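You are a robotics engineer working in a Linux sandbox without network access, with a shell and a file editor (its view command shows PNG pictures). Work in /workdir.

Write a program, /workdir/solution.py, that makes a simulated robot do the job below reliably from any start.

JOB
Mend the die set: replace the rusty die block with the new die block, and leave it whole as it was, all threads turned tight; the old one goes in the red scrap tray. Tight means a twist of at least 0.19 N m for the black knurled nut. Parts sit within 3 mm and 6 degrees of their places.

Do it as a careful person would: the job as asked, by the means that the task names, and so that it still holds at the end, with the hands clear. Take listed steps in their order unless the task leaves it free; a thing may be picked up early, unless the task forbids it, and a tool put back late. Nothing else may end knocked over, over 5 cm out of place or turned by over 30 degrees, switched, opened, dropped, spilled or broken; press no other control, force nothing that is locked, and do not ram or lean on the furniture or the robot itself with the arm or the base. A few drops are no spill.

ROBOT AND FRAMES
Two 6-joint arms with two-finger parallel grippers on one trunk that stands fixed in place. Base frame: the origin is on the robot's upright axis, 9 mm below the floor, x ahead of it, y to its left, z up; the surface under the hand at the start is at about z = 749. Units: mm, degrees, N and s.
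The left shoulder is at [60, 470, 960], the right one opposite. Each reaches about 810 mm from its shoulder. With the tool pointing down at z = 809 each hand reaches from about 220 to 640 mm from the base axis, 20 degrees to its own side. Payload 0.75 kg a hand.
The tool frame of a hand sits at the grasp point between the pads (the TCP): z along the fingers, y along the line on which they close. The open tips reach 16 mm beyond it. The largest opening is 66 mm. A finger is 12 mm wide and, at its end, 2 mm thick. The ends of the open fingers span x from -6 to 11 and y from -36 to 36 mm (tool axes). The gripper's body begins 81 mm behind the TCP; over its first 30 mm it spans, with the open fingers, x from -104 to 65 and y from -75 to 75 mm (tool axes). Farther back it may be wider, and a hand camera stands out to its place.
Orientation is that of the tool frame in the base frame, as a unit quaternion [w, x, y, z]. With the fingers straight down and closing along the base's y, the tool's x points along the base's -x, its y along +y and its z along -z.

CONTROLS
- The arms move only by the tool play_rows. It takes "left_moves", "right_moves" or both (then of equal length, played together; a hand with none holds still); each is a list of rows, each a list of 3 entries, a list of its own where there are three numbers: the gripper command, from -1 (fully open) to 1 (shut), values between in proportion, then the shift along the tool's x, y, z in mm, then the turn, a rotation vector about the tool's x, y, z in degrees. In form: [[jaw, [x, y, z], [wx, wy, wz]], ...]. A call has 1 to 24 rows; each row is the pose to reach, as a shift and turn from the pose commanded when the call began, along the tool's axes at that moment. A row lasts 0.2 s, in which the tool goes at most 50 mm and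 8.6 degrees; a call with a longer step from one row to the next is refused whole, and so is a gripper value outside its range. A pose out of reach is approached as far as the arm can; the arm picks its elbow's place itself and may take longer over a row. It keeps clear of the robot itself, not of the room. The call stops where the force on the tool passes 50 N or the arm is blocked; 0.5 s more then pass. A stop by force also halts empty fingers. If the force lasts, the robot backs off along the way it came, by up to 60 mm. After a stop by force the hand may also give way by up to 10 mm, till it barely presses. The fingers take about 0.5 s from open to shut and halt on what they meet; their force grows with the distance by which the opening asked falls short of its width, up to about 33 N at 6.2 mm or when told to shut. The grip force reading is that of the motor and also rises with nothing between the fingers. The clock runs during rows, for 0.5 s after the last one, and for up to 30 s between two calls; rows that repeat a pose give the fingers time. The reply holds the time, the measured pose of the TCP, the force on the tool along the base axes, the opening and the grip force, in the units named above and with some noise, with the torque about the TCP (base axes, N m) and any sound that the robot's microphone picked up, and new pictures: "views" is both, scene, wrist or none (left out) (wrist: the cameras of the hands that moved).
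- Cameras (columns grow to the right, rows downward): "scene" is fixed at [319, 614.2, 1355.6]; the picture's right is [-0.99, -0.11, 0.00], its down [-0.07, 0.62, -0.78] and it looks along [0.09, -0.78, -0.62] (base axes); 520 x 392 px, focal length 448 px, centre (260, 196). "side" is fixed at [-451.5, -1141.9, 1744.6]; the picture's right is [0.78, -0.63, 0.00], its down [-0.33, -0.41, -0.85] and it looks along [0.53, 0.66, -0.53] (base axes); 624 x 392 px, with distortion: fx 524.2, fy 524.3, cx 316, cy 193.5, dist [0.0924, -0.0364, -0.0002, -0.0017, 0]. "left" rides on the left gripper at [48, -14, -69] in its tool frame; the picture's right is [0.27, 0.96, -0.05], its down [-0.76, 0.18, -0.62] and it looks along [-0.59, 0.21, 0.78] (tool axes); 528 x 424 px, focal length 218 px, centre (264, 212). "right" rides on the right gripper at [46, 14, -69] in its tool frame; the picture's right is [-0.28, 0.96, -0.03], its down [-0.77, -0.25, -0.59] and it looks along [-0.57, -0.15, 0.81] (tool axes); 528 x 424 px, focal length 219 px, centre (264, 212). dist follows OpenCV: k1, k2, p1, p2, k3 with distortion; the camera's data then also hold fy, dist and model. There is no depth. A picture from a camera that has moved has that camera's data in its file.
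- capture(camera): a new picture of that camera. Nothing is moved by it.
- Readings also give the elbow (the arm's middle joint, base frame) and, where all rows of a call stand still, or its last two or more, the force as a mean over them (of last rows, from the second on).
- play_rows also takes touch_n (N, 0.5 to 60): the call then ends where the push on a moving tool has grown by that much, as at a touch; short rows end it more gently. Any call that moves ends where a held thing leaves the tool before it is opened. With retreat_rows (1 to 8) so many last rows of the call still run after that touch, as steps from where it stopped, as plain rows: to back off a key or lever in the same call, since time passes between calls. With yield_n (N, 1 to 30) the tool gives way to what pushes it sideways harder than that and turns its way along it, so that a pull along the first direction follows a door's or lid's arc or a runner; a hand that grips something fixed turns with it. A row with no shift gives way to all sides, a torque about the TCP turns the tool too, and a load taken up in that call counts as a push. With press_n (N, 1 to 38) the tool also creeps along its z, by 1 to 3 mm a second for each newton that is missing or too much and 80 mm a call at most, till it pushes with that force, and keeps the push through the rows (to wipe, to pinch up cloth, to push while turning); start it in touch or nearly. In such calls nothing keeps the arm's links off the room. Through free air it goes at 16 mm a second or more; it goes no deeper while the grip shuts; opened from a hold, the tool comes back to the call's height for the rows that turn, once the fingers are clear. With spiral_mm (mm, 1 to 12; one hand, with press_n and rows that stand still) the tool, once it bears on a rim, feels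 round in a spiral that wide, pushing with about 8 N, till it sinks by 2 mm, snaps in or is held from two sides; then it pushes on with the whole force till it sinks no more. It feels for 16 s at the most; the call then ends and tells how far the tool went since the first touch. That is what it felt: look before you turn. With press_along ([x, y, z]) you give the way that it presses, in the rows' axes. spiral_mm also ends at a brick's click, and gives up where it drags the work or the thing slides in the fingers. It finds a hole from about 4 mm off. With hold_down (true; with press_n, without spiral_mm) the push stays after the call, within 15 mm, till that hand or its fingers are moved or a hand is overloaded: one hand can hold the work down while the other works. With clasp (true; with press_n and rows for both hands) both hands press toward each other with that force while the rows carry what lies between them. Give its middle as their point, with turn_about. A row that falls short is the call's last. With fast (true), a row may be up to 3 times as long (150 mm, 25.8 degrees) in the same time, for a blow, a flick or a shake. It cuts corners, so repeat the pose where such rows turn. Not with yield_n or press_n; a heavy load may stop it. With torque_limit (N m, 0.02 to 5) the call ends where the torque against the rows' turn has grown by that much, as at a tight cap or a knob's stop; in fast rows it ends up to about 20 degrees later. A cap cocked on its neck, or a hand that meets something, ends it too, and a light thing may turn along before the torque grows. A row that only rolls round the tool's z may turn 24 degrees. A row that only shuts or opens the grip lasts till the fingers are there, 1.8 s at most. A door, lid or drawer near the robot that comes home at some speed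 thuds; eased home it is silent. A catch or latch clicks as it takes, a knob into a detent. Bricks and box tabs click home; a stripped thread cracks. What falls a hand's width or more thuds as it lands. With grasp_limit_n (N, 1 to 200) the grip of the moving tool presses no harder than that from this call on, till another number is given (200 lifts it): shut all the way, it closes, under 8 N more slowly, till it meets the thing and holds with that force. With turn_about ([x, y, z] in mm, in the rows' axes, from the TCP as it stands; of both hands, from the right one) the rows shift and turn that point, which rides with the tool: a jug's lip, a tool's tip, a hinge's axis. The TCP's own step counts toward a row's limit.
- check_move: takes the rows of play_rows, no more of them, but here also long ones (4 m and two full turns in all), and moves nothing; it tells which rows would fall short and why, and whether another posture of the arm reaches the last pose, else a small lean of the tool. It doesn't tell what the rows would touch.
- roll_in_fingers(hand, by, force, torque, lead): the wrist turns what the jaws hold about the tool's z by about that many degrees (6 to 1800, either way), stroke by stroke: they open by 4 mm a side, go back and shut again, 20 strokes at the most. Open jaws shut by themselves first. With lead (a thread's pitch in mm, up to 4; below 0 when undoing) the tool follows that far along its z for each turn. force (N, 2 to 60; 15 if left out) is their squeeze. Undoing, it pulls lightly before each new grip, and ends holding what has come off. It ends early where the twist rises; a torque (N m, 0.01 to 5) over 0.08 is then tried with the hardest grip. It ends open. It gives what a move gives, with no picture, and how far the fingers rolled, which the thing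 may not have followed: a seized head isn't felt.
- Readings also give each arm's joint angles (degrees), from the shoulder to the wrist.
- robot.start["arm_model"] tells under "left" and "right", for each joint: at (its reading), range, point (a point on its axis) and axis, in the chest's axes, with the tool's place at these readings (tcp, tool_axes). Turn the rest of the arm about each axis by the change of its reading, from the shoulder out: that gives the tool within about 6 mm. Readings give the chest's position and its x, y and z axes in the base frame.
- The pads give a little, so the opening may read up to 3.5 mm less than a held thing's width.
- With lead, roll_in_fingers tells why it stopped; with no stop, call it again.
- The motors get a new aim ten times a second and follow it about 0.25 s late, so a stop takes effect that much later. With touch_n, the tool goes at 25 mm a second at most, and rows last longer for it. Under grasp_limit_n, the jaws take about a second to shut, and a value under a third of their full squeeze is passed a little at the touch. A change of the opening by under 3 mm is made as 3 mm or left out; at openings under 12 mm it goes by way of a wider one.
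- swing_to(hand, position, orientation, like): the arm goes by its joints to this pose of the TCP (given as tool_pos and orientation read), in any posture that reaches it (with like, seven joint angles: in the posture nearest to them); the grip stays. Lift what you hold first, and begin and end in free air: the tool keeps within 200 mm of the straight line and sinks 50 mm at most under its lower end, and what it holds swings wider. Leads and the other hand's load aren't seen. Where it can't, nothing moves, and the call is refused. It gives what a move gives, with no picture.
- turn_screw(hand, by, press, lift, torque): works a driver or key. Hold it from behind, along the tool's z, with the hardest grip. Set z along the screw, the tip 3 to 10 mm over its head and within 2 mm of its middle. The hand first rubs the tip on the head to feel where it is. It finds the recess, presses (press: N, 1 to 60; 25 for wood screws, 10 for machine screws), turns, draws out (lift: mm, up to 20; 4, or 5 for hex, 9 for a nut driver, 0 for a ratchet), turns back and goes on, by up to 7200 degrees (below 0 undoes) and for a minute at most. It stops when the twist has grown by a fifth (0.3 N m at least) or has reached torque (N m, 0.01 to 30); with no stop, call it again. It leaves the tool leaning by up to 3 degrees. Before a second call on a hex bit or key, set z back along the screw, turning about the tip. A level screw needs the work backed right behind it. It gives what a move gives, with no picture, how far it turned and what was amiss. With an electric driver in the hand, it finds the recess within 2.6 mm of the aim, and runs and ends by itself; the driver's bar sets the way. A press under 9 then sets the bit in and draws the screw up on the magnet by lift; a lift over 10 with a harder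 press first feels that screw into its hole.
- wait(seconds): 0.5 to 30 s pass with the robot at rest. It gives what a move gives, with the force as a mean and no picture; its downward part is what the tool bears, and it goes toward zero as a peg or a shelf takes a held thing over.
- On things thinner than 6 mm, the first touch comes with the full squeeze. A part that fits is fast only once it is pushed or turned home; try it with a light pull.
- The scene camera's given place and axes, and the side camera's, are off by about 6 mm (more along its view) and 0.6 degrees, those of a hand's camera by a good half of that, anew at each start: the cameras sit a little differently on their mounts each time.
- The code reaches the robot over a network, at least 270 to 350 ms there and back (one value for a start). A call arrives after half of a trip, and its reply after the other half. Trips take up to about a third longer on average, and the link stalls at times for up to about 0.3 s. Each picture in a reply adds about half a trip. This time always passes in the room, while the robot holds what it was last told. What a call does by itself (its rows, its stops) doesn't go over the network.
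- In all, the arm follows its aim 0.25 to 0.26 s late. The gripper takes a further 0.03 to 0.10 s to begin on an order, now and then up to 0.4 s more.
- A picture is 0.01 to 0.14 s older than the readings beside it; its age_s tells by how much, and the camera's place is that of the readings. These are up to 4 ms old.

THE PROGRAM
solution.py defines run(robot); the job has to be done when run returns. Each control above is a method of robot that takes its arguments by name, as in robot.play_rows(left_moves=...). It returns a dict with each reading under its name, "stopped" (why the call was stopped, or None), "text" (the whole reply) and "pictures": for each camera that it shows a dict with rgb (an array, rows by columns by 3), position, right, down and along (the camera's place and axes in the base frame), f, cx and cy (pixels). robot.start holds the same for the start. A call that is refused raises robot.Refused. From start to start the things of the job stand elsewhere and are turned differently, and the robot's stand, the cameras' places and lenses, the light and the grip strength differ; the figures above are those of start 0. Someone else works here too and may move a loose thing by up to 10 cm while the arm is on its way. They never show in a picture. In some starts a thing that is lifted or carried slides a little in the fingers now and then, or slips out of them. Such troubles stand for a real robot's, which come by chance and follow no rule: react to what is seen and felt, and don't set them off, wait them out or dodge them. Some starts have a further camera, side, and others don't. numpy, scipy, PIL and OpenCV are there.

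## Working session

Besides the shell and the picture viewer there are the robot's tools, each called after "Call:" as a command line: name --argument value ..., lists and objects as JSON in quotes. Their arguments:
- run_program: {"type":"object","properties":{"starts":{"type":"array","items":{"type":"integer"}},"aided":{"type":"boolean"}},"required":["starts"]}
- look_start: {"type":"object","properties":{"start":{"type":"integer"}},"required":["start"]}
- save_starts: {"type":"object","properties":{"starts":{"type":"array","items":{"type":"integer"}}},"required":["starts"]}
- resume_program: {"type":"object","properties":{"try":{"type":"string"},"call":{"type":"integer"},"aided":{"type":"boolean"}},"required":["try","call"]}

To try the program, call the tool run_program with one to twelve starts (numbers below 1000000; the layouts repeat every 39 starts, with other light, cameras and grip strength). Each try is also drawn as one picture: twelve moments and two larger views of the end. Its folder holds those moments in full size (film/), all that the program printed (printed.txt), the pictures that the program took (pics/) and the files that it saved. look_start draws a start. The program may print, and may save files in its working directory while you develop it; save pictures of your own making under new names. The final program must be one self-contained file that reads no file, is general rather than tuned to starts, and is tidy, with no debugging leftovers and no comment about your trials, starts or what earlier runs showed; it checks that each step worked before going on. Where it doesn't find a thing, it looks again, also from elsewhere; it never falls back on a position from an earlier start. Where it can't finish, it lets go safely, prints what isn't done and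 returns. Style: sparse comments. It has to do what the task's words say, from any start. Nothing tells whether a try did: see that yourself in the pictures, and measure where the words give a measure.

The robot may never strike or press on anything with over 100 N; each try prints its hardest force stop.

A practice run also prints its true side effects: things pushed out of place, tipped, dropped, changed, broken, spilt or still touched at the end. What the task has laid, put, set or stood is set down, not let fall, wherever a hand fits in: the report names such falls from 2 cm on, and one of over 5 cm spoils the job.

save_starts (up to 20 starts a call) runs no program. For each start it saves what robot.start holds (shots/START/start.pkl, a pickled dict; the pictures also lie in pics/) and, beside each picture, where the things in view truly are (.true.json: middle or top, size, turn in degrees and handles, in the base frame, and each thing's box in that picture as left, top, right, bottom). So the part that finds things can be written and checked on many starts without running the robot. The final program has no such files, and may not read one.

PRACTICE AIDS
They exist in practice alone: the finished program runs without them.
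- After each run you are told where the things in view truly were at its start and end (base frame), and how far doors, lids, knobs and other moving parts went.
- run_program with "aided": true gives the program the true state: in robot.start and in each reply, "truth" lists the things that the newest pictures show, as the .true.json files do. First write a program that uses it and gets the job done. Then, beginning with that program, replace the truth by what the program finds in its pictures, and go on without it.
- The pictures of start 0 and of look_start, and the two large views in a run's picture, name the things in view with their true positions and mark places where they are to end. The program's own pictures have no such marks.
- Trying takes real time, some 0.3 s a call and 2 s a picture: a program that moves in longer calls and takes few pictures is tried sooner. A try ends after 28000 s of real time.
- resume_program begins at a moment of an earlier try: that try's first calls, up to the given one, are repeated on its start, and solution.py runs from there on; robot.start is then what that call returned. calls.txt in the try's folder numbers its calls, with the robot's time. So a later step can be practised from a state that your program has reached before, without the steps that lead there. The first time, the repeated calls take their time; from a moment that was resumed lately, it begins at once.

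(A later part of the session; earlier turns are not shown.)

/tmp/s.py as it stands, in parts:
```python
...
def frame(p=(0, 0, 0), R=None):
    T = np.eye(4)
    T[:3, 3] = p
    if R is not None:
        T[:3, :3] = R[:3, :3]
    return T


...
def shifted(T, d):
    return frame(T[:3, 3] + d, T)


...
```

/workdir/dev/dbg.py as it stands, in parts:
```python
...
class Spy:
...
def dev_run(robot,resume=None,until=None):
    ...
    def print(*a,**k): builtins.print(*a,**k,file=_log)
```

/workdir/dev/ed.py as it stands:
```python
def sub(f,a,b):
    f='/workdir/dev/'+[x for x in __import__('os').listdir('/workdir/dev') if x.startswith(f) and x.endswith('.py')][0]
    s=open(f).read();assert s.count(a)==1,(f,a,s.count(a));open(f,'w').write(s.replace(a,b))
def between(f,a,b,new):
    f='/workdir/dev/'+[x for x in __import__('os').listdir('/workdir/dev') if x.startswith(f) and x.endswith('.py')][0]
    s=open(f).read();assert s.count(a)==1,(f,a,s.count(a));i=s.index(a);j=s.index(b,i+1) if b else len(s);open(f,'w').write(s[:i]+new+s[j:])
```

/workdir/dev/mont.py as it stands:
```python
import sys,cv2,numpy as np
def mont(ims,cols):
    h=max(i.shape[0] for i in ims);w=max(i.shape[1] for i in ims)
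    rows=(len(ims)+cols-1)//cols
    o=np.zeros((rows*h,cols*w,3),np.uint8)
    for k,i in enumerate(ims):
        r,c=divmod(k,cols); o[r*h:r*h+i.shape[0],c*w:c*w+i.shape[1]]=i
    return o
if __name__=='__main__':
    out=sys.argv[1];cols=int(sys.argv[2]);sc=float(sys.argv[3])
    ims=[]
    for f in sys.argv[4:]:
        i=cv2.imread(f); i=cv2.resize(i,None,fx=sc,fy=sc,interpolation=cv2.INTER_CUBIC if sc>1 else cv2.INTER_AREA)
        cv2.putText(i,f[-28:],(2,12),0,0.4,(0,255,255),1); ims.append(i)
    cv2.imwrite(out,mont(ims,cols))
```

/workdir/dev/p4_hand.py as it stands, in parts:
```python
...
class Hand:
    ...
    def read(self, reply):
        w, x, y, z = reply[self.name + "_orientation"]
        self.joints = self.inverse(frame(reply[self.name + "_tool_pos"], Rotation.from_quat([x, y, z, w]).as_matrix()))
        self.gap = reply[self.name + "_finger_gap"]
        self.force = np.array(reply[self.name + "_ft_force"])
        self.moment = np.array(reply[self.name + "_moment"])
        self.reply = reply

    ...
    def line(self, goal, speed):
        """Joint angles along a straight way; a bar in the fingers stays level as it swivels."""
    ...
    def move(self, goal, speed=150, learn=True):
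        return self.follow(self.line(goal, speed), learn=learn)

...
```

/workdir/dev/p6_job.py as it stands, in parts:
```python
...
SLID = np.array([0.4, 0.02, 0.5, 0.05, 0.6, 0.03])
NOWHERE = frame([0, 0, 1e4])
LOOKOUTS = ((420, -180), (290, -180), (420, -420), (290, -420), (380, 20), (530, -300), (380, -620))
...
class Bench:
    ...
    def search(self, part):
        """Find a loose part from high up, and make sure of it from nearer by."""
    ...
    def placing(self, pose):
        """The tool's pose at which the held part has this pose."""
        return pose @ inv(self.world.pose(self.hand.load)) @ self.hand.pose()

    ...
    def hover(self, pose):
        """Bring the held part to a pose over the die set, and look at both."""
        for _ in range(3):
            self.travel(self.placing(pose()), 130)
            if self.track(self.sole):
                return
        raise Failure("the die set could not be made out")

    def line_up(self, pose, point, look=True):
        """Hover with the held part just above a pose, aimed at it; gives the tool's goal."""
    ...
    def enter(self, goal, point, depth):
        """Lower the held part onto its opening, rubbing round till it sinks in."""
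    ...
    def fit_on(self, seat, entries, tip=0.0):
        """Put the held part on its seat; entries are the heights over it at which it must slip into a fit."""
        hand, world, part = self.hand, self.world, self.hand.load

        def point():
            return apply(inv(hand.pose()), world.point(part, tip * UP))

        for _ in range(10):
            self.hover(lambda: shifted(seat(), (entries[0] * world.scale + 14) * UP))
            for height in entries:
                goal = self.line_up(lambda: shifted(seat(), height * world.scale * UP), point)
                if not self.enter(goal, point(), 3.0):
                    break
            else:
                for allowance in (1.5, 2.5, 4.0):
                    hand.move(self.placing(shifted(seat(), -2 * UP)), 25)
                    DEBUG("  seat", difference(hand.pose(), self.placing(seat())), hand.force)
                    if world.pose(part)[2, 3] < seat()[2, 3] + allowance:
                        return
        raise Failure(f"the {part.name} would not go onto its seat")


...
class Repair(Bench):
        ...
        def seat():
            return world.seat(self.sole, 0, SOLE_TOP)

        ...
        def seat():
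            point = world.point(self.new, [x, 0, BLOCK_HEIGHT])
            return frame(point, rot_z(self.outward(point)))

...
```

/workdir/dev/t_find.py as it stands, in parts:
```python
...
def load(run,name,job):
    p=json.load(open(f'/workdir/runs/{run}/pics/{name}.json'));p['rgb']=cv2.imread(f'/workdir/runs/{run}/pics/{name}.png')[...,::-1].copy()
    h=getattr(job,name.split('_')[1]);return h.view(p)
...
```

```bash
cd /workdir && cat > /tmp/seat.py <<'E'
import glob,re,numpy as np
np.set_printoptions(precision=1,suppress=True,linewidth=200)
def vec(s): return np.array(s.split(),float)
out={}
for d in sorted(glob.glob('runs/03[1-9]*')+glob.glob('runs/04*')+glob.glob('runs/05*')):
    try: log=open(d+'/log.txt').read();tr=open(d+'/trace.txt').read().split('\n')
    except: continue
    Q={int(l.split()[0]):vec(re.search(r' q \[(.*?)\]',l)[1]) for l in tr if l[:1].isdigit()}
    for a,b in(('take_apart','fit_new_block'),('move_pins','fit_retainer'),('fit_new_block','move_pins')):
        m=re.search(f'== {a} done(.*?)== {b} done',log,re.S)
        if not m: continue
        for t in m[1].split('SITS'):
            s=re.findall(r'seat \[(.*?)\]',t)
            if not s: continue
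            n=int(re.findall(r' f(\d+) ',t[:t.rfind('  seat')])[-1]);q=Q[min(k for k in Q if k>n)]
            y=np.radians(q[0]-q[5]);v=vec(s[0]);al=v[0]*np.cos(y)+v[1]*np.sin(y);ac=-v[0]*np.sin(y)+v[1]*np.cos(y)
            out.setdefault(b,[]).append((al,ac,v[2],t.count('  enter')-t.count('  line'),q[5],d[5:]))
for b,r in out.items():
    A=np.array([x[:4] for x in r]);print(b,len(A));print(np.percentile(A,[0,5,25,50,75,95,100],axis=0).T)
    for x in sorted(r,key=lambda x:-x[3])[:9]: print('   ',np.array(x[:5]),x[5])
E
python /tmp/seat.py; python dev/mont.py /tmp/m.png 2 0.8 runs/055_start729/f195.jpg runs/055_start729/f203.jpg runs/055_start729/f267.jpg runs/055_start729/f283.jpg; sed -n '/^def make_sole/,/^def make_nut/p' dev/p2_parts.py
```

```text
fit_new_block 95
[[-2.5 -1.2 -0.4 -0.   0.3  0.7  1.3]
 [-1.7 -1.1 -0.7 -0.2  0.3  1.   1.3]
 [-0.2  0.1  0.4  0.7  1.   1.7  2.2]
 [ 0.   0.   0.   1.   1.   4.9 20. ]]
    [  1.2  -1.7   1.7  20.  -80.5] 041_start413
    [ -2.5   1.3   1.6  16.  -84.5] 055_start729
    [  0.3  -0.5   2.2  13.  -36.7] 033_start201
    [ -1.9   0.9   0.6  13.  -83.4] 035_start222
    [ -0.5  -0.1  -0.2   7.  -46.5] 033_start209
    [  0.3   0.2   0.6   4.  124.9] 031_start115
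    [-0.6 -0.4  0.7  4.  43.6] 035_start216
    [ -0.2   1.1   0.9   4.  -81.4] 041_start417
    [ -1.1   0.1   0.8   3.  -18.8] 035_start213
fit_retainer 94
[[-2.4 -0.7 -0.2  0.   0.4  0.8  1. ]
 [-1.4 -1.1 -0.7 -0.4  0.1  0.8  1.5]
 [-0.8 -0.5 -0.   0.3  0.6  1.1  2.3]
 [ 0.   0.   0.   0.   1.   2.   5. ]]
    [ 0.9  0.8  2.3  5.  76.8] 038_start228
    [ -0.5  -1.3  -0.6   4.  -68.7] 041_start406
    [ -0.4  -0.1  -0.7   2.  -16.6] 033_start202
    [ -2.4   1.5   0.8   2.  -30.9] 033_start207
    [ -0.4   0.3  -0.4   2.  -46.9] 033_start209
    [  0.4  -1.4   0.5   2.  -51.9] 042_start427
    [ -0.6   0.1   0.5   1.  -32.4] 031_start113
    [  0.2  -0.2   0.7   1.  -22.4] 031_start114
    [-0.2 -0.4  0.3  1.  84.1] 031_start133
move_pins 282
[[-3.1 -1.1 -0.4  0.   0.4  0.9  1.7]
 [-9.7 -0.6 -0.2  0.1  0.3  0.7  1.3]
 [-2.2 -1.5 -1.  -0.7 -0.4  0.1  2. ]
 [ 0.   0.   0.   0.   1.   2.   8. ]]
    [ 0.3  0.1  0.6  8.  -1.7] 042_start419
    [-0.3 -0.2 -0.8  6.   0.2] 035_start216
    [ 0.   0.5 -1.   5.  -1.3] 042_start426
    [-2.3  0.7 -1.3  4.  -1.7] 031_start113
    [-0.3 -0.1 -0.9  4.   0.8] 031_start123
    [-0.2  0.  -2.2  4.  -1.3] 043_start503
    [-0.3 -0.1 -1.1  4.   0.9] 048_start592
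    [-0.3  0.4 -0.6  3.  -5.2] 031_start145
    [-3.1  0.7 -0.2  3.  -1.8] 035_start215
def make_sole():
    plate = Box(283.4, 71.8, 0, SOLE_TOP)
    label = Box(84.5, 12.6, SOLE_TOP, SOLE_TOP + 0.3, y=-24.8)
    studs = [Cylinder(10.6, SOLE_TOP, RETAINER_SEAT, x) for x in STUDS]
    tips = [Cylinder(6, RETAINER_SEAT, STUD_TOP, x) for x in STUDS]
    return Part("die set", (284, 72, SOLE_TOP), GREYS, [plate] + studs + tips,
                [Outline(plate, [DARK, STEEL], top_only=True, off=0.5), Outline(label, LABEL, top_only=True)],
                turns=(0, 180))


def make_block(name, colours, tone, top_only):
    bar = Box(236, 22, 0, BLOCK_HEIGHT)
    bright = np.maximum(tone, 0)
    bores = holes(STUDS, 11.5, BLOCK_HEIGHT, bright) + holes(PINS, 6.8, BLOCK_HEIGHT, bright)
    return Part(name, (236, 22, BLOCK_HEIGHT), colours, [bar], [Outline(bar, tone, top_only)] + bores)


def make_retainer():
    bar = Box(244, 22.3, 0, RETAINER_HEIGHT)
    return Part("retainer", (244, 22, RETAINER_HEIGHT), BLUES, [bar],
                [Outline(bar, BLUE, top_only=True)] + holes(STUDS, 6.6, RETAINER_HEIGHT, STEEL))


def make_nut():
```

View /tmp/m.png

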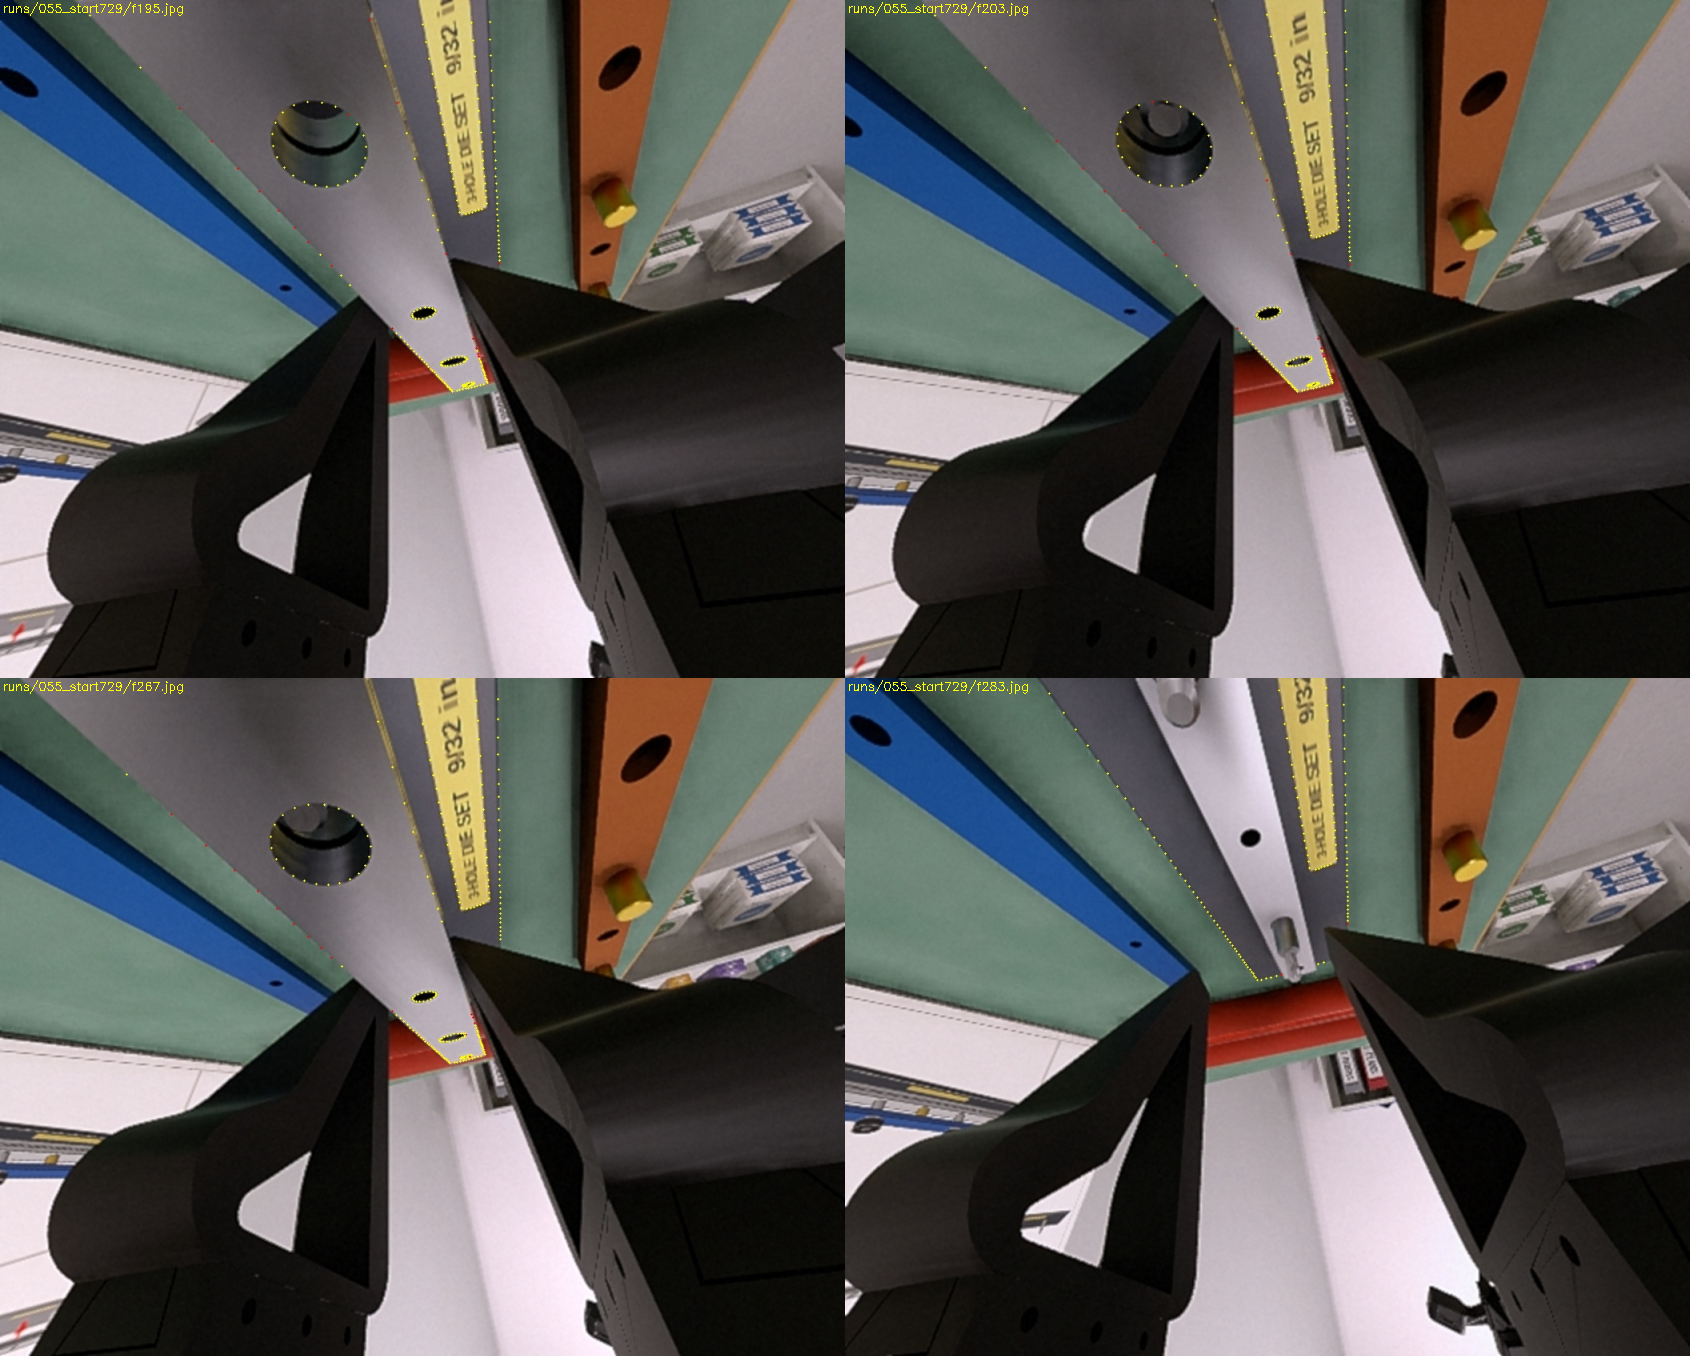

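```bash
cd /workdir && awk '$1>=194 && $1<=235 || $1>=266' runs/055_start729/trace.txt | sed 's/ r n/ n/; s/ j1.0//; s/ g [0-9. ]* F/ F/; s/follow<//; s/<fit_on.*//; s/  */ /g' | cut -c1-230
```

```text
194 n3 p [ 429.1 -118. 829. ] q [ 34.9 30.5 98.2 39.8 37.1 -73.4] q-c [-0.14 0.06 0.63 -1.2 0.03 0.4 ] sag [ 0.09 1.15 0.18 -1.38 -0.13 0.76] F [-9.9, -6.9, -1.0] M [-0.15, 0.29, 0.26] move<line_up
196 n2 p [ 429.1 -117. 829.4] q [ 34.9 30.5 98.2 40.4 37.1 -73.6] q-c [ 0.03 1.14 0.19 -2.14 -0.08 1.3 ] sag [ 0.04 1.15 0.19 -1.38 -0.17 0.55] F [-3.1, -2.5, -5.7] M [-0.06, -0.05, 0.02] aim<line_up
197 n2 p [ 429.5 -115.5 830.2] q [ 34.9 30.5 98.2 41.2 37. -74.1] q-c [ 0.04 1.18 0.17 -1.67 0.04 0.96] sag [ 0.04 1.15 0.19 -1.68 -0.17 0.66] F [0.1, -0.3, -5.3] M [-0.17, 0.3, 0.24] aim<line_up
198 n2 p [ 429.3 -115.5 830.2] q [ 34.9 30.5 98.2 41.3 37. -74.2] q-c [ 0.04 1.15 0.21 -1.31 -0.5 0.81] sag [ 0.04 1.15 0.19 -1.63 -0.18 0.71] F [-2.5, -2.2, -6.4] M [-0.07, -0.28, -0.16] aim<line_up
199 n2 p [ 429.1 -115.5 830.2] q [ 34.9 30.6 98.1 41.3 37.2 -74.2] q-c [ 0.01 1.19 0.12 -1.27 0. 0.49] sag [ 0.04 1.15 0.19 -1.6 -0.19 0.69] F [-6.2, -3.4, -5.4] M [0.0, -0.3, -0.19] aim<line_up
200 n2 p [ 429.1 -115.5 830.2] q [ 34.9 30.6 98.1 41.3 37.2 -74.2] q-c [ 0.04 1.15 0.19 -1.25 -0.19 0.46] sag [ 0.04 1.15 0.19 -1.57 -0.19 0.68] F [-5.9, -3.3, -5.5] M [0.02, -0.3, -0.18] aim<line_up
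201 n6 p [ 426.9 -117.3 819.4] q [ 34.9 31.8 98.2 41.4 37.1 -74. ] q-c [ 0.03 0.01 0.27 -1.47 -0.33 0.95] sag [ 0.04 1.15 0.19 -1.54 -0.19 0.67] F [-10.1, -7.0, -3.7] M [0.06, -0.27, -0.23] lower<enter
202 n2 p [ 429.4 -117.1 814. ] q [ 34.9 32.5 98.2 41.6 35.9 -75.1] q-c [-0.29 0.19 -0.52 -1.65 0.44 0.8 ] sag [ 0.04 1.15 0.19 -1.54 -0.19 0.67] F [3.5, 1.6, -0.5] M [-0.13, 0.37, 0.23] move<line_up
204 n2 p [ 430.3 -115.7 815. ] q [ 34.9 32.4 98.2 42.5 35.6 -76.1] q-c [ 0.02 1.24 0.08 -2.1 0.15 1.07] sag [ 0.01 1.19 0.15 -1.53 -0.09 0.66] F [-2.7, -2.5, -4.9] M [-0.11, 0.13, 0.18] aim<line_up
205 n2 p [ 430.2 -115.5 815.2] q [ 34.9 32.4 98.2 42.7 35.6 -76.1] q-c [-0.01 1.19 0.15 -1.89 -0.45 0.92] sag [ 0.01 1.19 0.15 -1.63 -0.1 0.72] F [-1.4, -2.8, -5.1] M [-0.11, -0.21, -0.05] aim<line_up
206 n2 p [ 430.2 -115.5 815.2] q [ 34.9 32.4 98.2 42.7 35.6 -76.1] q-c [ 0.01 1.19 0.15 -1.98 -0.48 0.98] sag [ 0.01 1.19 0.15 -1.65 -0.11 0.72] F [-2.8, -3.6, -5.3] M [-0.16, -0.2, -0.07] aim<line_up
207 n2 p [ 430.3 -115.4 815.5] q [ 34.8 32.4 98.2 43.2 35.7 -76.6] q-c [-0.08 1.19 0.18 -1.54 -0.42 0.55] sag [ 0.01 1.19 0.15 -1.67 -0.12 0.73] F [-0.6, -2.7, -6.4] M [-0.1, -0.24, -0.18] aim<line_up
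208 n6 p [ 429.9 -115.8 811. ] q [ 34.8 33. 98.2 43.5 35.5 -76.6] q-c [-0.02 -0.67 0.14 -1.26 -0.29 0.6 ] sag [ 0.01 1.19 0.15 -1.59 -0.12 0.64] F [-5.9, -4.8, 6.1] M [-0.33, 0.23, 0.3] lower<enter
209 n24 p [ 430.7 -115.4 810.9] q [ 34.7 33.2 97.9 43.4 35.7 -76.9] q-c [-0.04 -0.49 -0.18 -1.57 -0.33 0.51] sag [ 0.01 1.19 0.15 -1.59 -0.12 0.64] F [-1.2, -3.6, 8.8] M [-0.29, 0.0, 0.21] enter
210 n24 p [ 429.9 -115. 811.1] q [ 34.8 33.1 97.9 43.4 35.8 -76.6] q-c [-0.1 -0.53 -0.58 -1.56 -0.25 0.77] sag [ 0.01 1.19 0.15 -1.59 -0.12 0.64] F [-1.0, -2.0, 7.2] M [-0.26, -0.32, -0.17] enter
211 n24 p [ 428.9 -115.9 810.8] q [ 34.8 33. 98.2 43.5 35.8 -76.6] q-c [-0.01 -0.66 -0.28 -1.49 -0.3 0.73] sag [ 0.01 1.19 0.15 -1.59 -0.12 0.64] F [-4.7, -2.4, 4.5] M [-0.22, -0.45, -0.1] enter
212 n24 p [ 431.1 -115.4 810.6] q [ 34.8 33.2 97.8 43. 35.7 -76.7] q-c [ 0.01 -0.44 -0.27 -1.89 -0.42 0.63] sag [ 0.01 1.19 0.15 -1.59 -0.12 0.64] F [-5.1, -4.1, 4.5] M [-0.29, -0.32, 0.03] enter
213 n3 p [ 425.1 -117.2 834.9] q [ 35.1 29.6 98.3 39.3 38.2 -72.1] q-c [-0.15 2.47 0.13 -0.83 -0.29 -0.2 ] sag [ 0.01 1.19 0.15 -1.59 -0.12 0.64] F [8.0, 5.1, -12.3] M [0.04, -0.23, -0.17] move<go<travel
215 n3 p [ 427.7 -116. 829.7] q [ 35. 30.3 98.8 41.7 36.4 -74.7] q-c [ 0.13 -0.2 0.22 -1.07 -0.13 0.26] sag [-0.01 1.26 0.29 -1.35 -0.09 0.32] F [1.7, 1.5, 1.0] M [-0.13, 0.33, 0.26] move<line_up
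217 n2 p [ 428.8 -114.5 830.8] q [ 35. 30.3 98.8 42.4 36.1 -75.5] q-c [-0.02 1.15 0.45 -1.15 0.27 0.54] sag [ 0. 1.17 0.39 -1.2 -0.18 0.23] F [-0.6, -1.4, -5.7] M [-0.12, 0.3, 0.24] aim<line_up
218 n2 p [ 429.1 -114.4 830.8] q [ 35.1 30.3 98.7 42.2 36. -75.9] q-c [ 0.04 1.19 0.31 -1.12 0.33 0.39] sag [ 0. 1.17 0.39 -1.13 -0.13 0.25] F [0.0, 0.6, -5.0] M [-0.13, 0.3, 0.26] aim<line_up
219 n2 p [ 430.7 -114.4 831. ] q [ 35. 30.3 98.7 42.2 35.8 -75.7] q-c [-0.04 1.21 0.3 -0.94 0.03 -0.08] sag [ 0. 1.17 0.39 -1.18 -0.11 0.24] F [0.6, -0.1, -5.8] M [-0.03, 0.35, 0.23] aim<line_up
220 n2 p [ 429.5 -114.4 830.8] q [ 35.1 30.3 98.7 42.2 36. -75. ] q-c [ 0.05 1.14 0.45 -0.99 -0.51 0.56] sag [ 0. 1.17 0.39 -1.17 -0.14 0.21] F [-2.2, -2.0, -6.9] M [0.07, -0.22, -0.24] aim<line_up
221 n2 p [ 429.6 -115.4 830.5] q [ 35. 30.3 98.6 41.5 36.2 -75.2] q-c [-0.02 1.17 0.29 -1.59 0.02 0.92] sag [ 0. 1.17 0.39 -1.17 -0.17 0.39] F [-3.8, -2.0, -6.8] M [-0.01, -0.06, -0.01] aim<line_up
222 n6 p [ 427. -116.7 818.3] q [ 35.1 31.8 98.5 41.6 36.2 -75. ] q-c [ 0.02 0.01 0.27 -1.29 -0.09 0.66] sag [ 0. 1.17 0.39 -1.37 -0.17 0.48] F [-4.8, -3.9, -0.2] M [-0.11, 0.32, 0.24] lower<enter
223 n2 p [ 427.1 -116.5 811. ] q [ 35.1 32.7 98.5 42.5 35.6 -76.3] q-c [ 0.16 0.19 -0.12 -2.35 0.48 1.37] sag [ 0. 1.17 0.39 -1.37 -0.17 0.48] F [-5.8, -4.3, -0.1] M [-0.13, 0.32, 0.26] move<line_up
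225 n2 p [ 430. -114.6 812.8] q [ 34.9 32.7 98.5 44.1 34.9 -77.5] q-c [-0.14 1.24 0.27 -1.89 0.41 1.06] sag [ 0.01 1.2 0.37 -1.88 -0.08 0.78] F [-6.7, -8.0, -4.4] M [-0.03, 0.48, 0.16] aim<line_up
226 n2 p [ 430.3 -114.9 813.4] q [ 34.8 32.7 98.5 44.4 35.2 -77.8] q-c [-0.14 1.19 0.32 -1.98 -0.2 1.12] sag [ 0.01 1.2 0.37 -1.81 -0.04 0.8 ] F [-9.4, -8.2, -5.9] M [-0.07, -0.21, -0.16] aim<line_up
227 n2 p [ 430.3 -114.9 813.6] q [ 34.8 32.7 98.5 44.4 35.2 -77.8] q-c [ 0.01 1.18 0.37 -2.47 -0.39 1.56] sag [ 0.01 1.2 0.37 -1.81 -0. 0.82] F [-9.7, -8.0, -5.9] M [0.01, -0.23, -0.26] aim<line_up
228 n2 p [ 430.9 -114.5 814.8] q [ 34.5 32.7 98.4 45.2 35.6 -78.9] q-c [-0.22 1.23 0.27 -1.65 -0.04 0.49] sag [ 0.01 1.2 0.37 -1.87 -0.01 0.88] F [-1.2, -4.3, -4.5] M [-0.19, -0.22, -0.15] aim<line_up
229 n2 p [ 430.8 -114.6 814.9] q [ 34.5 32.7 98.4 45.3 35.6 -78.9] q-c [ 0. 1.17 0.41 -2.2 -0.39 0.29] sag [ 0.01 1.2 0.37 -1.76 0.05 0.63] F [1.8, -0.8, -6.6] M [-0.16, -0.11, 0.14] aim<line_up
230 n6 p [ 430.8 -114.3 810.7] q [ 34.5 33.3 98.3 45.7 35.4 -79. ] q-c [-0.01 -0.69 0.25 -1.29 -0.12 0.55] sag [ 0.01 1.2 0.37 -1.79 0.04 0.61] F [-14.6, -10.7, 5.9] M [0.22, -0.26, -0.1] lower<enter
231 n24 p [ 431.2 -114.3 810.6] q [ 34.4 33.3 98.3 46.1 35.5 -79.5] q-c [-0.08 -0.62 -0.18 -1.14 -0.34 0.29] sag [ 0.01 1.2 0.37 -1.79 0.04 0.61] F [-2.5, -3.2, 8.3] M [-0.28, -0.31, -0.02] enter
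232 n24 p [ 431.1 -114.3 810.5] q [ 34.5 33.3 98.3 45.8 35.3 -79.3] q-c [-0.12 -0.66 -0.16 -1.44 -0.48 0.41] sag [ 0.01 1.2 0.37 -1.79 0.04 0.61] F [-0.9, -2.1, 6.3] M [-0.26, -0.35, -0.11] enter
233 n24 p [ 431. -114.1 810.4] q [ 34.5 33.5 97.9 45.5 35.9 -78.9] q-c [-0.04 -0.5 -0.49 -1.73 0.05 0.87] sag [ 0.01 1.2 0.37 -1.79 0.04 0.61] F [-2.0, -1.5, 4.9] M [-0.32, -0.28, -0.06] enter
234 n24 p [ 431. -113.9 809.7] q [ 34.6 33.4 98.2 45.6 35.2 -79.3] q-c [-0.03 -0.55 -0.2 -1.57 -0.61 0.48] sag [ 0.01 1.2 0.37 -1.79 0.04 0.61] F [-1.8, -3.0, 4.9] M [-0.32, -0.31, -0.07] enter
235 n3 p [ 429.3 -114. 837.7] q [ 35. 29.9 97.6 40.4 38.2 -72.6] q-c [-0.22 2.61 0.25 -1.46 0.19 0.82] sag [ 0.01 1.2 0.37 -1.79 0.04 0.61] F [5.6, 1.9, -11.6] M [0.03, 0.3, 0.13] move<go<travel
266 n3 p [ 428.9 -114.2 812.4] q [ 34.4 32.5 100. 49.4 34. -82.9] q-c [ 0.03 -0.05 -0.29 -1.41 0.26 0.62] sag [-0.06 1.31 -0.02 -1.57 -0.01 0.6 ] F [2.6, 0.6, -0.2] M [-0.06, 0.31, 0.26] move<line_up
268 n2 p [ 431.3 -114.2 812.9] q [ 34.3 32.6 100.1 50.5 33.5 -84.5] q-c [-0.18 1.25 0.1 -1.75 0.22 0.65] sag [-0.07 1.26 0.02 -1.45 -0.01 0.54] F [5.1, 0.1, -4.5] M [-0.23, 0.4, 0.31] aim<line_up
269 n2 p [ 431.3 -114.2 813. ] q [ 34.2 32.6 100.1 50.6 33.6 -84.6] q-c [-0.11 1.27 0. -2.26 -0.3 1.09] sag [-0.07 1.26 0.02 -1.48 -0.02 0.53] F [2.9, -0.7, -6.4] M [-0.24, -0.2, -0.02] aim<line_up
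270 n2 p [ 431.3 -114.2 813. ] q [ 34.2 32.6 100.1 50.6 33.6 -84.6] q-c [-0.07 1.26 0.02 -2.62 -0.39 1.32] sag [-0.07 1.26 0.02 -1.67 -0.02 0.63] F [3.5, 0.2, -6.5] M [-0.22, -0.23, -0.02] aim<line_up
271 n2 p [ 431.5 -114.3 813.4] q [ 34. 32.6 100.4 52. 33.6 -85.9] q-c [-0.29 1.24 0.27 -1.46 -0.37 0.09] sag [-0.07 1.26 0.02 -1.88 -0.03 0.69] F [2.1, -0.6, -6.1] M [-0.38, -0.19, -0.09] aim<line_up
272 n2 p [ 431.5 -114.3 813.4] q [ 34. 32.6 100.4 52. 33.6 -85.9] q-c [-0.07 1.26 0.02 -2.48 -0.41 1.02] sag [-0.07 1.26 0.02 -1.53 -0.04 0.25] F [2.1, -0.4, -6.3] M [-0.29, -0.23, -0.08] aim<line_up
273 n6 p [ 431.3 -114.3 809. ] q [ 33.9 33.1 100.5 53.1 33.3 -86.3] q-c [-0.12 -0.79 0.12 -0.69 -0.34 -0.05] sag [-0.07 1.26 0.02 -1.77 -0.05 0.39] F [-4.1, -4.6, 7.5] M [-0.27, 0.24, 0.28] lower<enter
274 n24 p [ 431.8 -113.9 808.9] q [ 34. 33.3 100. 52.2 33.7 -85.9] q-c [-0.22 -0.61 0.06 -1.75 -0.23 0.16] sag [-0.07 1.26 0.02 -1.77 -0.05 0.39] F [-1.6, -6.4, 9.9] M [-0.02, 0.38, 0.56] enter
275 n24 p [ 430.9 -114.6 808.8] q [ 33.9 33.2 100.4 52.7 33.5 -86. ] q-c [-0.09 -0.76 -0.38 -1.31 -0.4 0.1 ] sag [-0.07 1.26 0.02 -1.77 -0.05 0.39] F [-2.0, -1.2, 5.0] M [-0.33, -0.31, -0.05] enter
276 n24 p [ 431.2 -113.7 808.7] q [ 34. 33.3 100. 52.1 33.7 -85.6] q-c [-0.14 -0.62 -0.32 -1.86 -0.27 0.49] sag [-0.07 1.26 0.02 -1.77 -0.05 0.39] F [-1.5, -2.1, 5.1] M [-0.39, -0.26, -0.04] enter
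277 n24 p [ 429. -117.4 800.5] q [ 34. 33.9 100.5 51.9 33.3 -85.8] q-c [ 0. 0.01 -0.26 -2.12 -0.62 0.31] sag [-0.07 1.26 0.02 -1.77 -0.05 0.39] F [-5.1, -2.7, -2.5] M [-0.09, -0.48, 0.11] enter
278 n7 p [ 429.9 -116.7 775.8] q [ 34.2 37.2 100.3 55.7 30.9 -90.4] q-c [-0.51 -0.62 1.03 -1.88 0.4 0.52] sag [-0.07 1.26 0.02 -1.77 -0.05 0.39] F [-18.6, -20.7, 12.3] M [-0.01, 0.51, 0.24] move
279 n2 p [ 429.9 -116.7 775.8] q [ 34.2 37.2 100.3 55.7 30.9 -90.4] q-c [-0.63 -1. 1.31 -1.39 0.47 0.37] sag [-0.17 0.89 0.25 -1.71 0.01 0.37] F [-19.0, -23.2, 15.6] M [-0.35, 0.65, 0.35] move
280 n1 p [ 430. -116.7 775.8] q [ 34.1 37.3 100.3 55.7 30.9 -90.5] q-c [-0.02 0.48 -0.05 -0.04 0.18 -0.13] sag [0. 0.45 0. 0. 0.1 0. ] F [-0.7, 0.0, 5.4] M [-0.38, 0.04, -0.15] relax<let_go<mount_new_block
281 n3 j-0.2 p [ 431.9 -117.8 776.1] q [ 34.1 37.2 100.2 54.8 30.6 -89.5] q-c [-0.06 0.4 -0.17 -0.89 -0.16 0.94] sag [0. 0.45 0. 0. 0.1 0. ] F [2.0, 1.5, -0.8] M [0.14, 0.37, 0.1] grip<let_go<mount_new_block<persist
282 n5 j-0.2 p [ 432.4 -119.2 836.7] q [ 34.1 29.2 100. 44.7 35.5 -78.2] q-c [-0.13 1.38 0.7 -0.23 -0.83 -0.24] sag [0. 0.45 0. 0. 0.1 0. ] F [0.1, 0.2, -8.0] M [0.13, -0.28, -0.23] move<let_go<mount_new_block
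```

```bash
cd /workdir/dev && cat > /tmp/e.py <<'E'
from ed import *
sub('p6','''        for _ in range(10):
            self.hover(lambda: shifted(seat(), (entries[0] * world.scale + 14) * UP))
            for height in entries:
                goal = self.line_up(lambda: shifted(seat(), height * world.scale * UP), point)
''','''        def over(height):
            return shifted(seat() @ frame([*aside, 0]), height * UP)

        for aside in AIM_SHIFTS:
            self.hover(lambda: over(entries[0] * world.scale + 14))
            for height in entries:
                goal = self.line_up(lambda: over(height * world.scale), point)
''')
sub('p6',"hand.move(self.placing(shifted(seat(), -2 * UP)), 25)","hand.move(self.placing(over(-2)), 25)")
sub('p6','''NOWHERE = frame(''','''AIM_SHIFTS = ((0, 0), (-1.8, 0), (1.8, 0), (0, 0), (-1.4, 1.4), (1.4, -1.4), (0, 0), (-3, 0), (3, 0),
              (-1.4, -1.4), (1.4, 1.4), (0, 0))  # mm beside a seat, from one try at a fit to the next
NOWHERE = frame(''')
E
PYTHONPATH=. python /tmp/e.py; cd ..; cat > solution.py <<'E'
import sys; sys.path.insert(0,'/workdir/dev')
def run(robot):
    import dbg; dbg.dev_run(robot,('055_start729','take_apart'),'fit_new_block')
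E
grep -h "take_apart done" runs/041_start413/log.txt runs/035_start222/log.txt runs/033_start201/log.txt
```

```text
== take_apart done: call 241 t 445 k 0.955
== take_apart done: call 188 t 342 k 1.028
== take_apart done: call 246 t 469 k 1.079
```

Call:
resume_program --try "055_start729" --call 171

```text
start 729: the program ran to its end; ended at 484 s after 81 calls; force stops 0; side effects: none; picture: runs/056_start729/film.png
truly, at the start (base frame, mm): die set sole middle [398.0, -84.0, 773.0], turned -108.0 degrees; new die block middle [575.0, -329.0, 763.0], turned 177.0 degrees; punch pin middle [432.0, 22.0, 771.0], turned -108.0 degrees; punch pin middle [398.0, -84.0, 771.0], turned -108.0 degrees; blue retainer middle [398.0, -84.0, 792.0], turned -108.0 degrees; black knurled nut middle [415.0, -31.0, 805.0], turned 150.0 degrees; black knurled nut middle [381.0, -137.0, 806.0], turned 50.0 degrees; rusty die block middle [398.0, -84.0, 762.0], turned -108.0 degrees; red scrap tray top [490.0, 143.0, 749.0], turned -105.0 degrees; red scrap tray middle [490.0, 143.0, 762.0], turned -105.0 degrees
truly, at the end (base frame, mm): die set sole middle [426.0, -109.0, 773.0], turned -98.0 degrees; new die block middle [426.0, -109.0, 762.0], turned -98.0 degrees; punch pin middle [337.0, 62.0, 761.0], turned -85.0 degrees; punch pin middle [346.0, -49.0, 761.0], turned -85.0 degrees; punch pin middle [354.0, -160.0, 761.0], turned -85.0 degrees; blue retainer middle [509.0, -119.0, 749.0], turned -99.0 degrees; black knurled nut middle [329.0, -275.0, 752.0], turned 51.0 degrees; black knurled nut middle [549.0, -253.0, 752.0], turned 9.0 degrees; rusty die block middle [345.0, -49.0, 752.0], turned -86.0 degrees; red scrap tray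 top [490.0, 143.0, 749.0], turned -105.0 degrees; red scrap tray middle [490.0, 143.0, 762.0], turned -105.0 degrees; die set leaflet middle [765.0, -93.0, 877.0], turned -93.0 degrees; spares board middle [474.0, -436.0, 755.0], turned -83.0 degrees
```

```bash
cd /workdir && grep -v "^   f" runs/056*/log.txt | cut -c1-150; sed -i "s/055_start729/041_start413/" solution.py
```

```text
slot [0. 0.] [ 579.65 -334.15  176.58]
take new die block [ 0.26 -0.06 -0.68 -0.33  0.25  0.08] 22.8
  line [-1.79 -0.65 -5.22 -0.29  0.57  0.13] [ 0.12  0.18 -0.13]
  enter 4.5 [-2.5 -1.7 -1.2]
  line [-1.37 -0.64 -5.05 -0.67  0.54 -0.14] [0.05 0.04 0.15]
  enter -1.7 [-5.3 -4.5  6. ]
  enter -1.6 [-2.8 -3.6  9.1]
  enter -1.6 [2.3 0.7 7.6]
  enter -1.3 [5.  2.  6.9]
  enter -1.1 [-3.5 -2.7  5.9]
  line [-1.53 -0.54 -5.24 -0.69 -0.09  0.04] [ 0.08  0.04 -0.08]
  enter -2.0 [-9.3 -6.7  5.7]
  enter -2.0 [-3.1 -1.4  2.1]
  enter -2.0 [0.  1.9 5.3]
  enter -1.9 [4.7 3.4 5.4]
  enter -1.3 [1.3 1.9 3.5]
  line [-0.65 -1.06 -5.29  0.05  0.23 -0.16] [-0.08 -0.16  0.15]
  enter 4.0 [-6.9 -4.7 -0.7]
  line [-2.47 -0.67 -6.82 -1.28 -0.22  0.22] [ 0.1   0.14 -0.26]
  enter -2.2 [-3.8 -4.1  7.3]
  enter -2.1 [-3.  -6.7  8.6]
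  enter -2.0 [0.5 0.6 5. ]
  enter -1.6 [0.1 1.  3.3]
  enter 9.3 [-2.6 -0.8 -2.3]
  seat [-1.05 -4.32  1.72  0.15  0.73 -0.15] [ -8.5 -11.1  13.8]
  seat [ 1.4  -1.94  1.83  0.03 -0.02 -0.18] [-19.7 -17.9  11.4]
SITS new die block None 122 122 True [-0.07  0.52  0.21 -0.17  0.02 -0.02]
== fit_new_block done: call 252 t 484 k 1.032
```

```bash
cd /workdir && cat > /tmp/tip.py <<'E'
import sys,glob,pickle,numpy as np,cv2
np.set_printoptions(precision=2,suppress=True)
ims=[]
for f in sys.argv[1:]:
    rgb,F,T=pickle.load(open(f,'rb'));T={k[0]:v for k,v in T.items()};S,N=T['die set'],T['new die block']
    def px(M,P): q=P@M[:3,:3].T+M[:3,3];return q[:,:2]/q[:,2:]*F+[263.5,211.5]
    x=min((-54,54),key=lambda x:np.linalg.norm((S@[x,0,56,1])[:3]));xn=min((-54,54),key=lambda x:np.linalg.norm((N@[x,0,15,1])[:3]))
    a=np.linspace(0,2*np.pi,28);c=px(N,np.array([[xn,0,15.]]))[0].astype(int);k=4;r=52
    im=cv2.copyMakeBorder(rgb[...,::-1],r,r,r,r,0)[c[1]:c[1]+2*r,c[0]:c[0]+2*r];im=cv2.resize((255*(im/255)**.6).astype(np.uint8),None,fx=k,fy=k,interpolation=cv2.INTER_CUBIC)
    for M,xx,rad,z,col in((S,x,3,56.2,(0,0,255)),(N,xn,5.75,0,(0,255,255))):
        for u in px(M,np.c_[xx+rad*np.cos(a),rad*np.sin(a),0*a+z]): cv2.circle(im,tuple(((u-c+r+.5)*k).astype(int)),1,col,-1)
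    rel=(np.linalg.inv(N)@S@[x,0,56.2,1])[:3]-[xn,0,0]
    cv2.putText(im,f[5:8]+f[-8:-4]+' %.1f %.1f %.1f'%tuple(rel),(3,16),0,.55,(255,0,255),1);ims.append(im)
while len(ims)%4: ims.append(ims[0]*0)
cv2.imwrite('/tmp/m.png',np.vstack([np.hstack(ims[i:i+4]) for i in range(0,len(ims),4)]))
E
ls runs/056*/v*; python /tmp/tip.py runs/055_start729/v{195,203,224,245,267}.pkl $(ls runs/056*/v* | sed -n '5,11p')
```

```text
runs/056_start729/v175.pkl
runs/056_start729/v179.pkl
runs/056_start729/v183.pkl
runs/056_start729/v197.pkl
runs/056_start729/v199.pkl
runs/056_start729/v207.pkl
runs/056_start729/v215.pkl
runs/056_start729/v217.pkl
runs/056_start729/v226.pkl
runs/056_start729/v228.pkl
runs/056_start729/v236.pkl
runs/056_start729/v252.pkl
```

View /tmp/m.png

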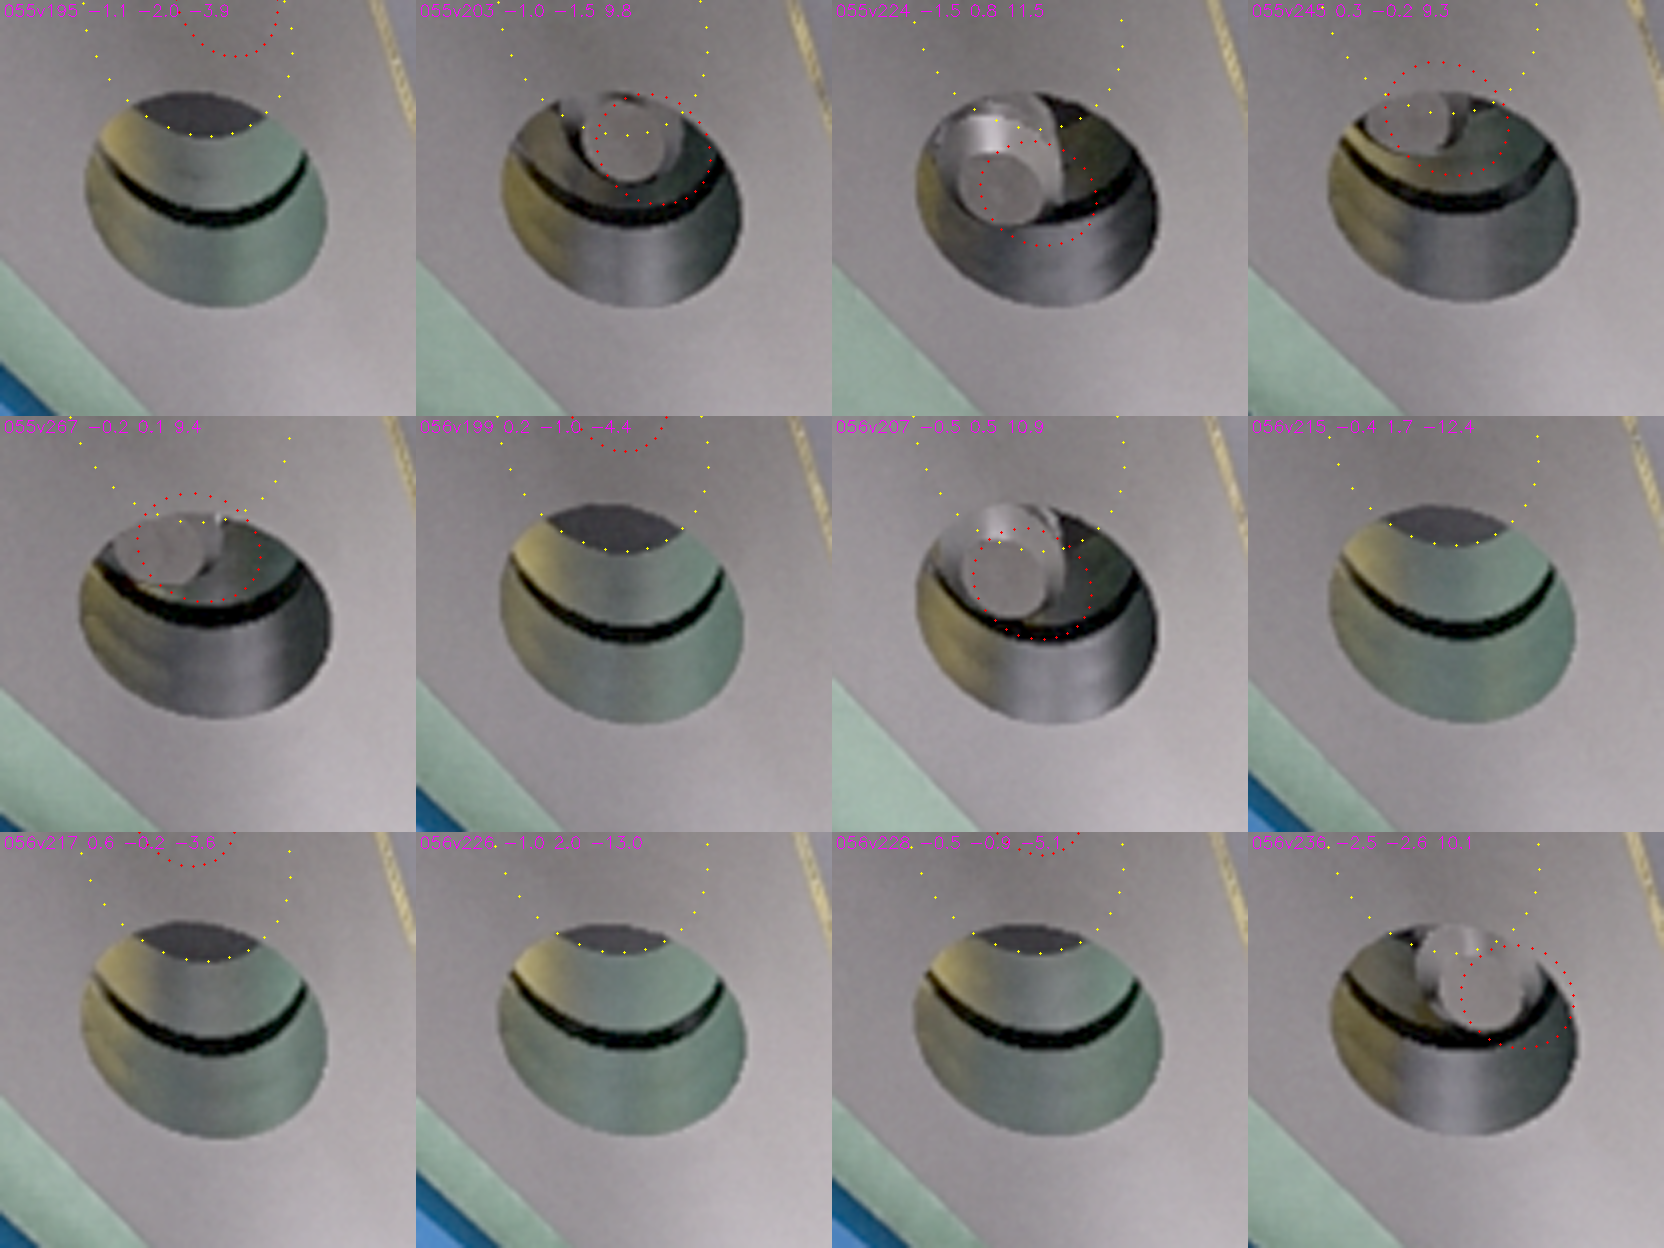

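```bash
cd /workdir && cat > /tmp/tip2.py <<'E'
import sys,glob,pickle,re,numpy as np,cv2
ims=[]
ds=['runs/041_start413','runs/033_start201','runs/035_start222','runs/033_start209','runs/035_start216','runs/041_start417']+sorted(glob.glob('runs/04[238]_*'))
for d in ds:
    log=open(d+'/log.txt').read();m=re.search('== take_apart done(.*?)== fit_new_block done',log,re.S)[1]
    for n,rest in re.findall(r'enter[^\n]*\n   f(\d+) new[^\n]*\n[^\n]*\n  line[^\n]*\n((?:  enter[^\n]*\n)+)',m)[:1]:
        rgb,F,T=pickle.load(open(f'{d}/v{n}.pkl','rb'));T={k[0]:v for k,v in T.items()};S,N=T['die set'],T['new die block']
        def px(M,P): q=P@M[:3,:3].T+M[:3,3];return q[:,:2]/q[:,2:]*F+[263.5,211.5]
        x=min((-54,54),key=lambda x:np.linalg.norm((S@[x,0,56,1])[:3]))
        g=np.mgrid[-6:6:240j,-6:6:240j];P=np.c_[x-np.sign(x)*g[0].ravel(),g[1].ravel(),0*g[0].ravel()+56.2]
        im=cv2.remap(np.ascontiguousarray(rgb[...,::-1]),np.float32(px(S,P)).reshape(240,240,2),None,cv2.INTER_CUBIC);im=(255*(im/255)**.7).astype(np.uint8)
        for a in np.linspace(0,6.28,20): cv2.circle(im,(int(120+42*np.cos(a)),int(120+42*np.sin(a))),1,(0,0,255),-1)
        cv2.putText(im,d[-3:]+' n%d '%rest.count('enter')+rest.split()[1],(3,16),0,.55,(255,0,255),1);ims.append(im)
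while len(ims)%7: ims.append(ims[0]*0)
cv2.imwrite('/tmp/m.png',np.vstack([np.hstack(ims[i:i+7]) for i in range(0,len(ims),7)]))
E
python /tmp/tip2.py
```

```text
(no output)
```

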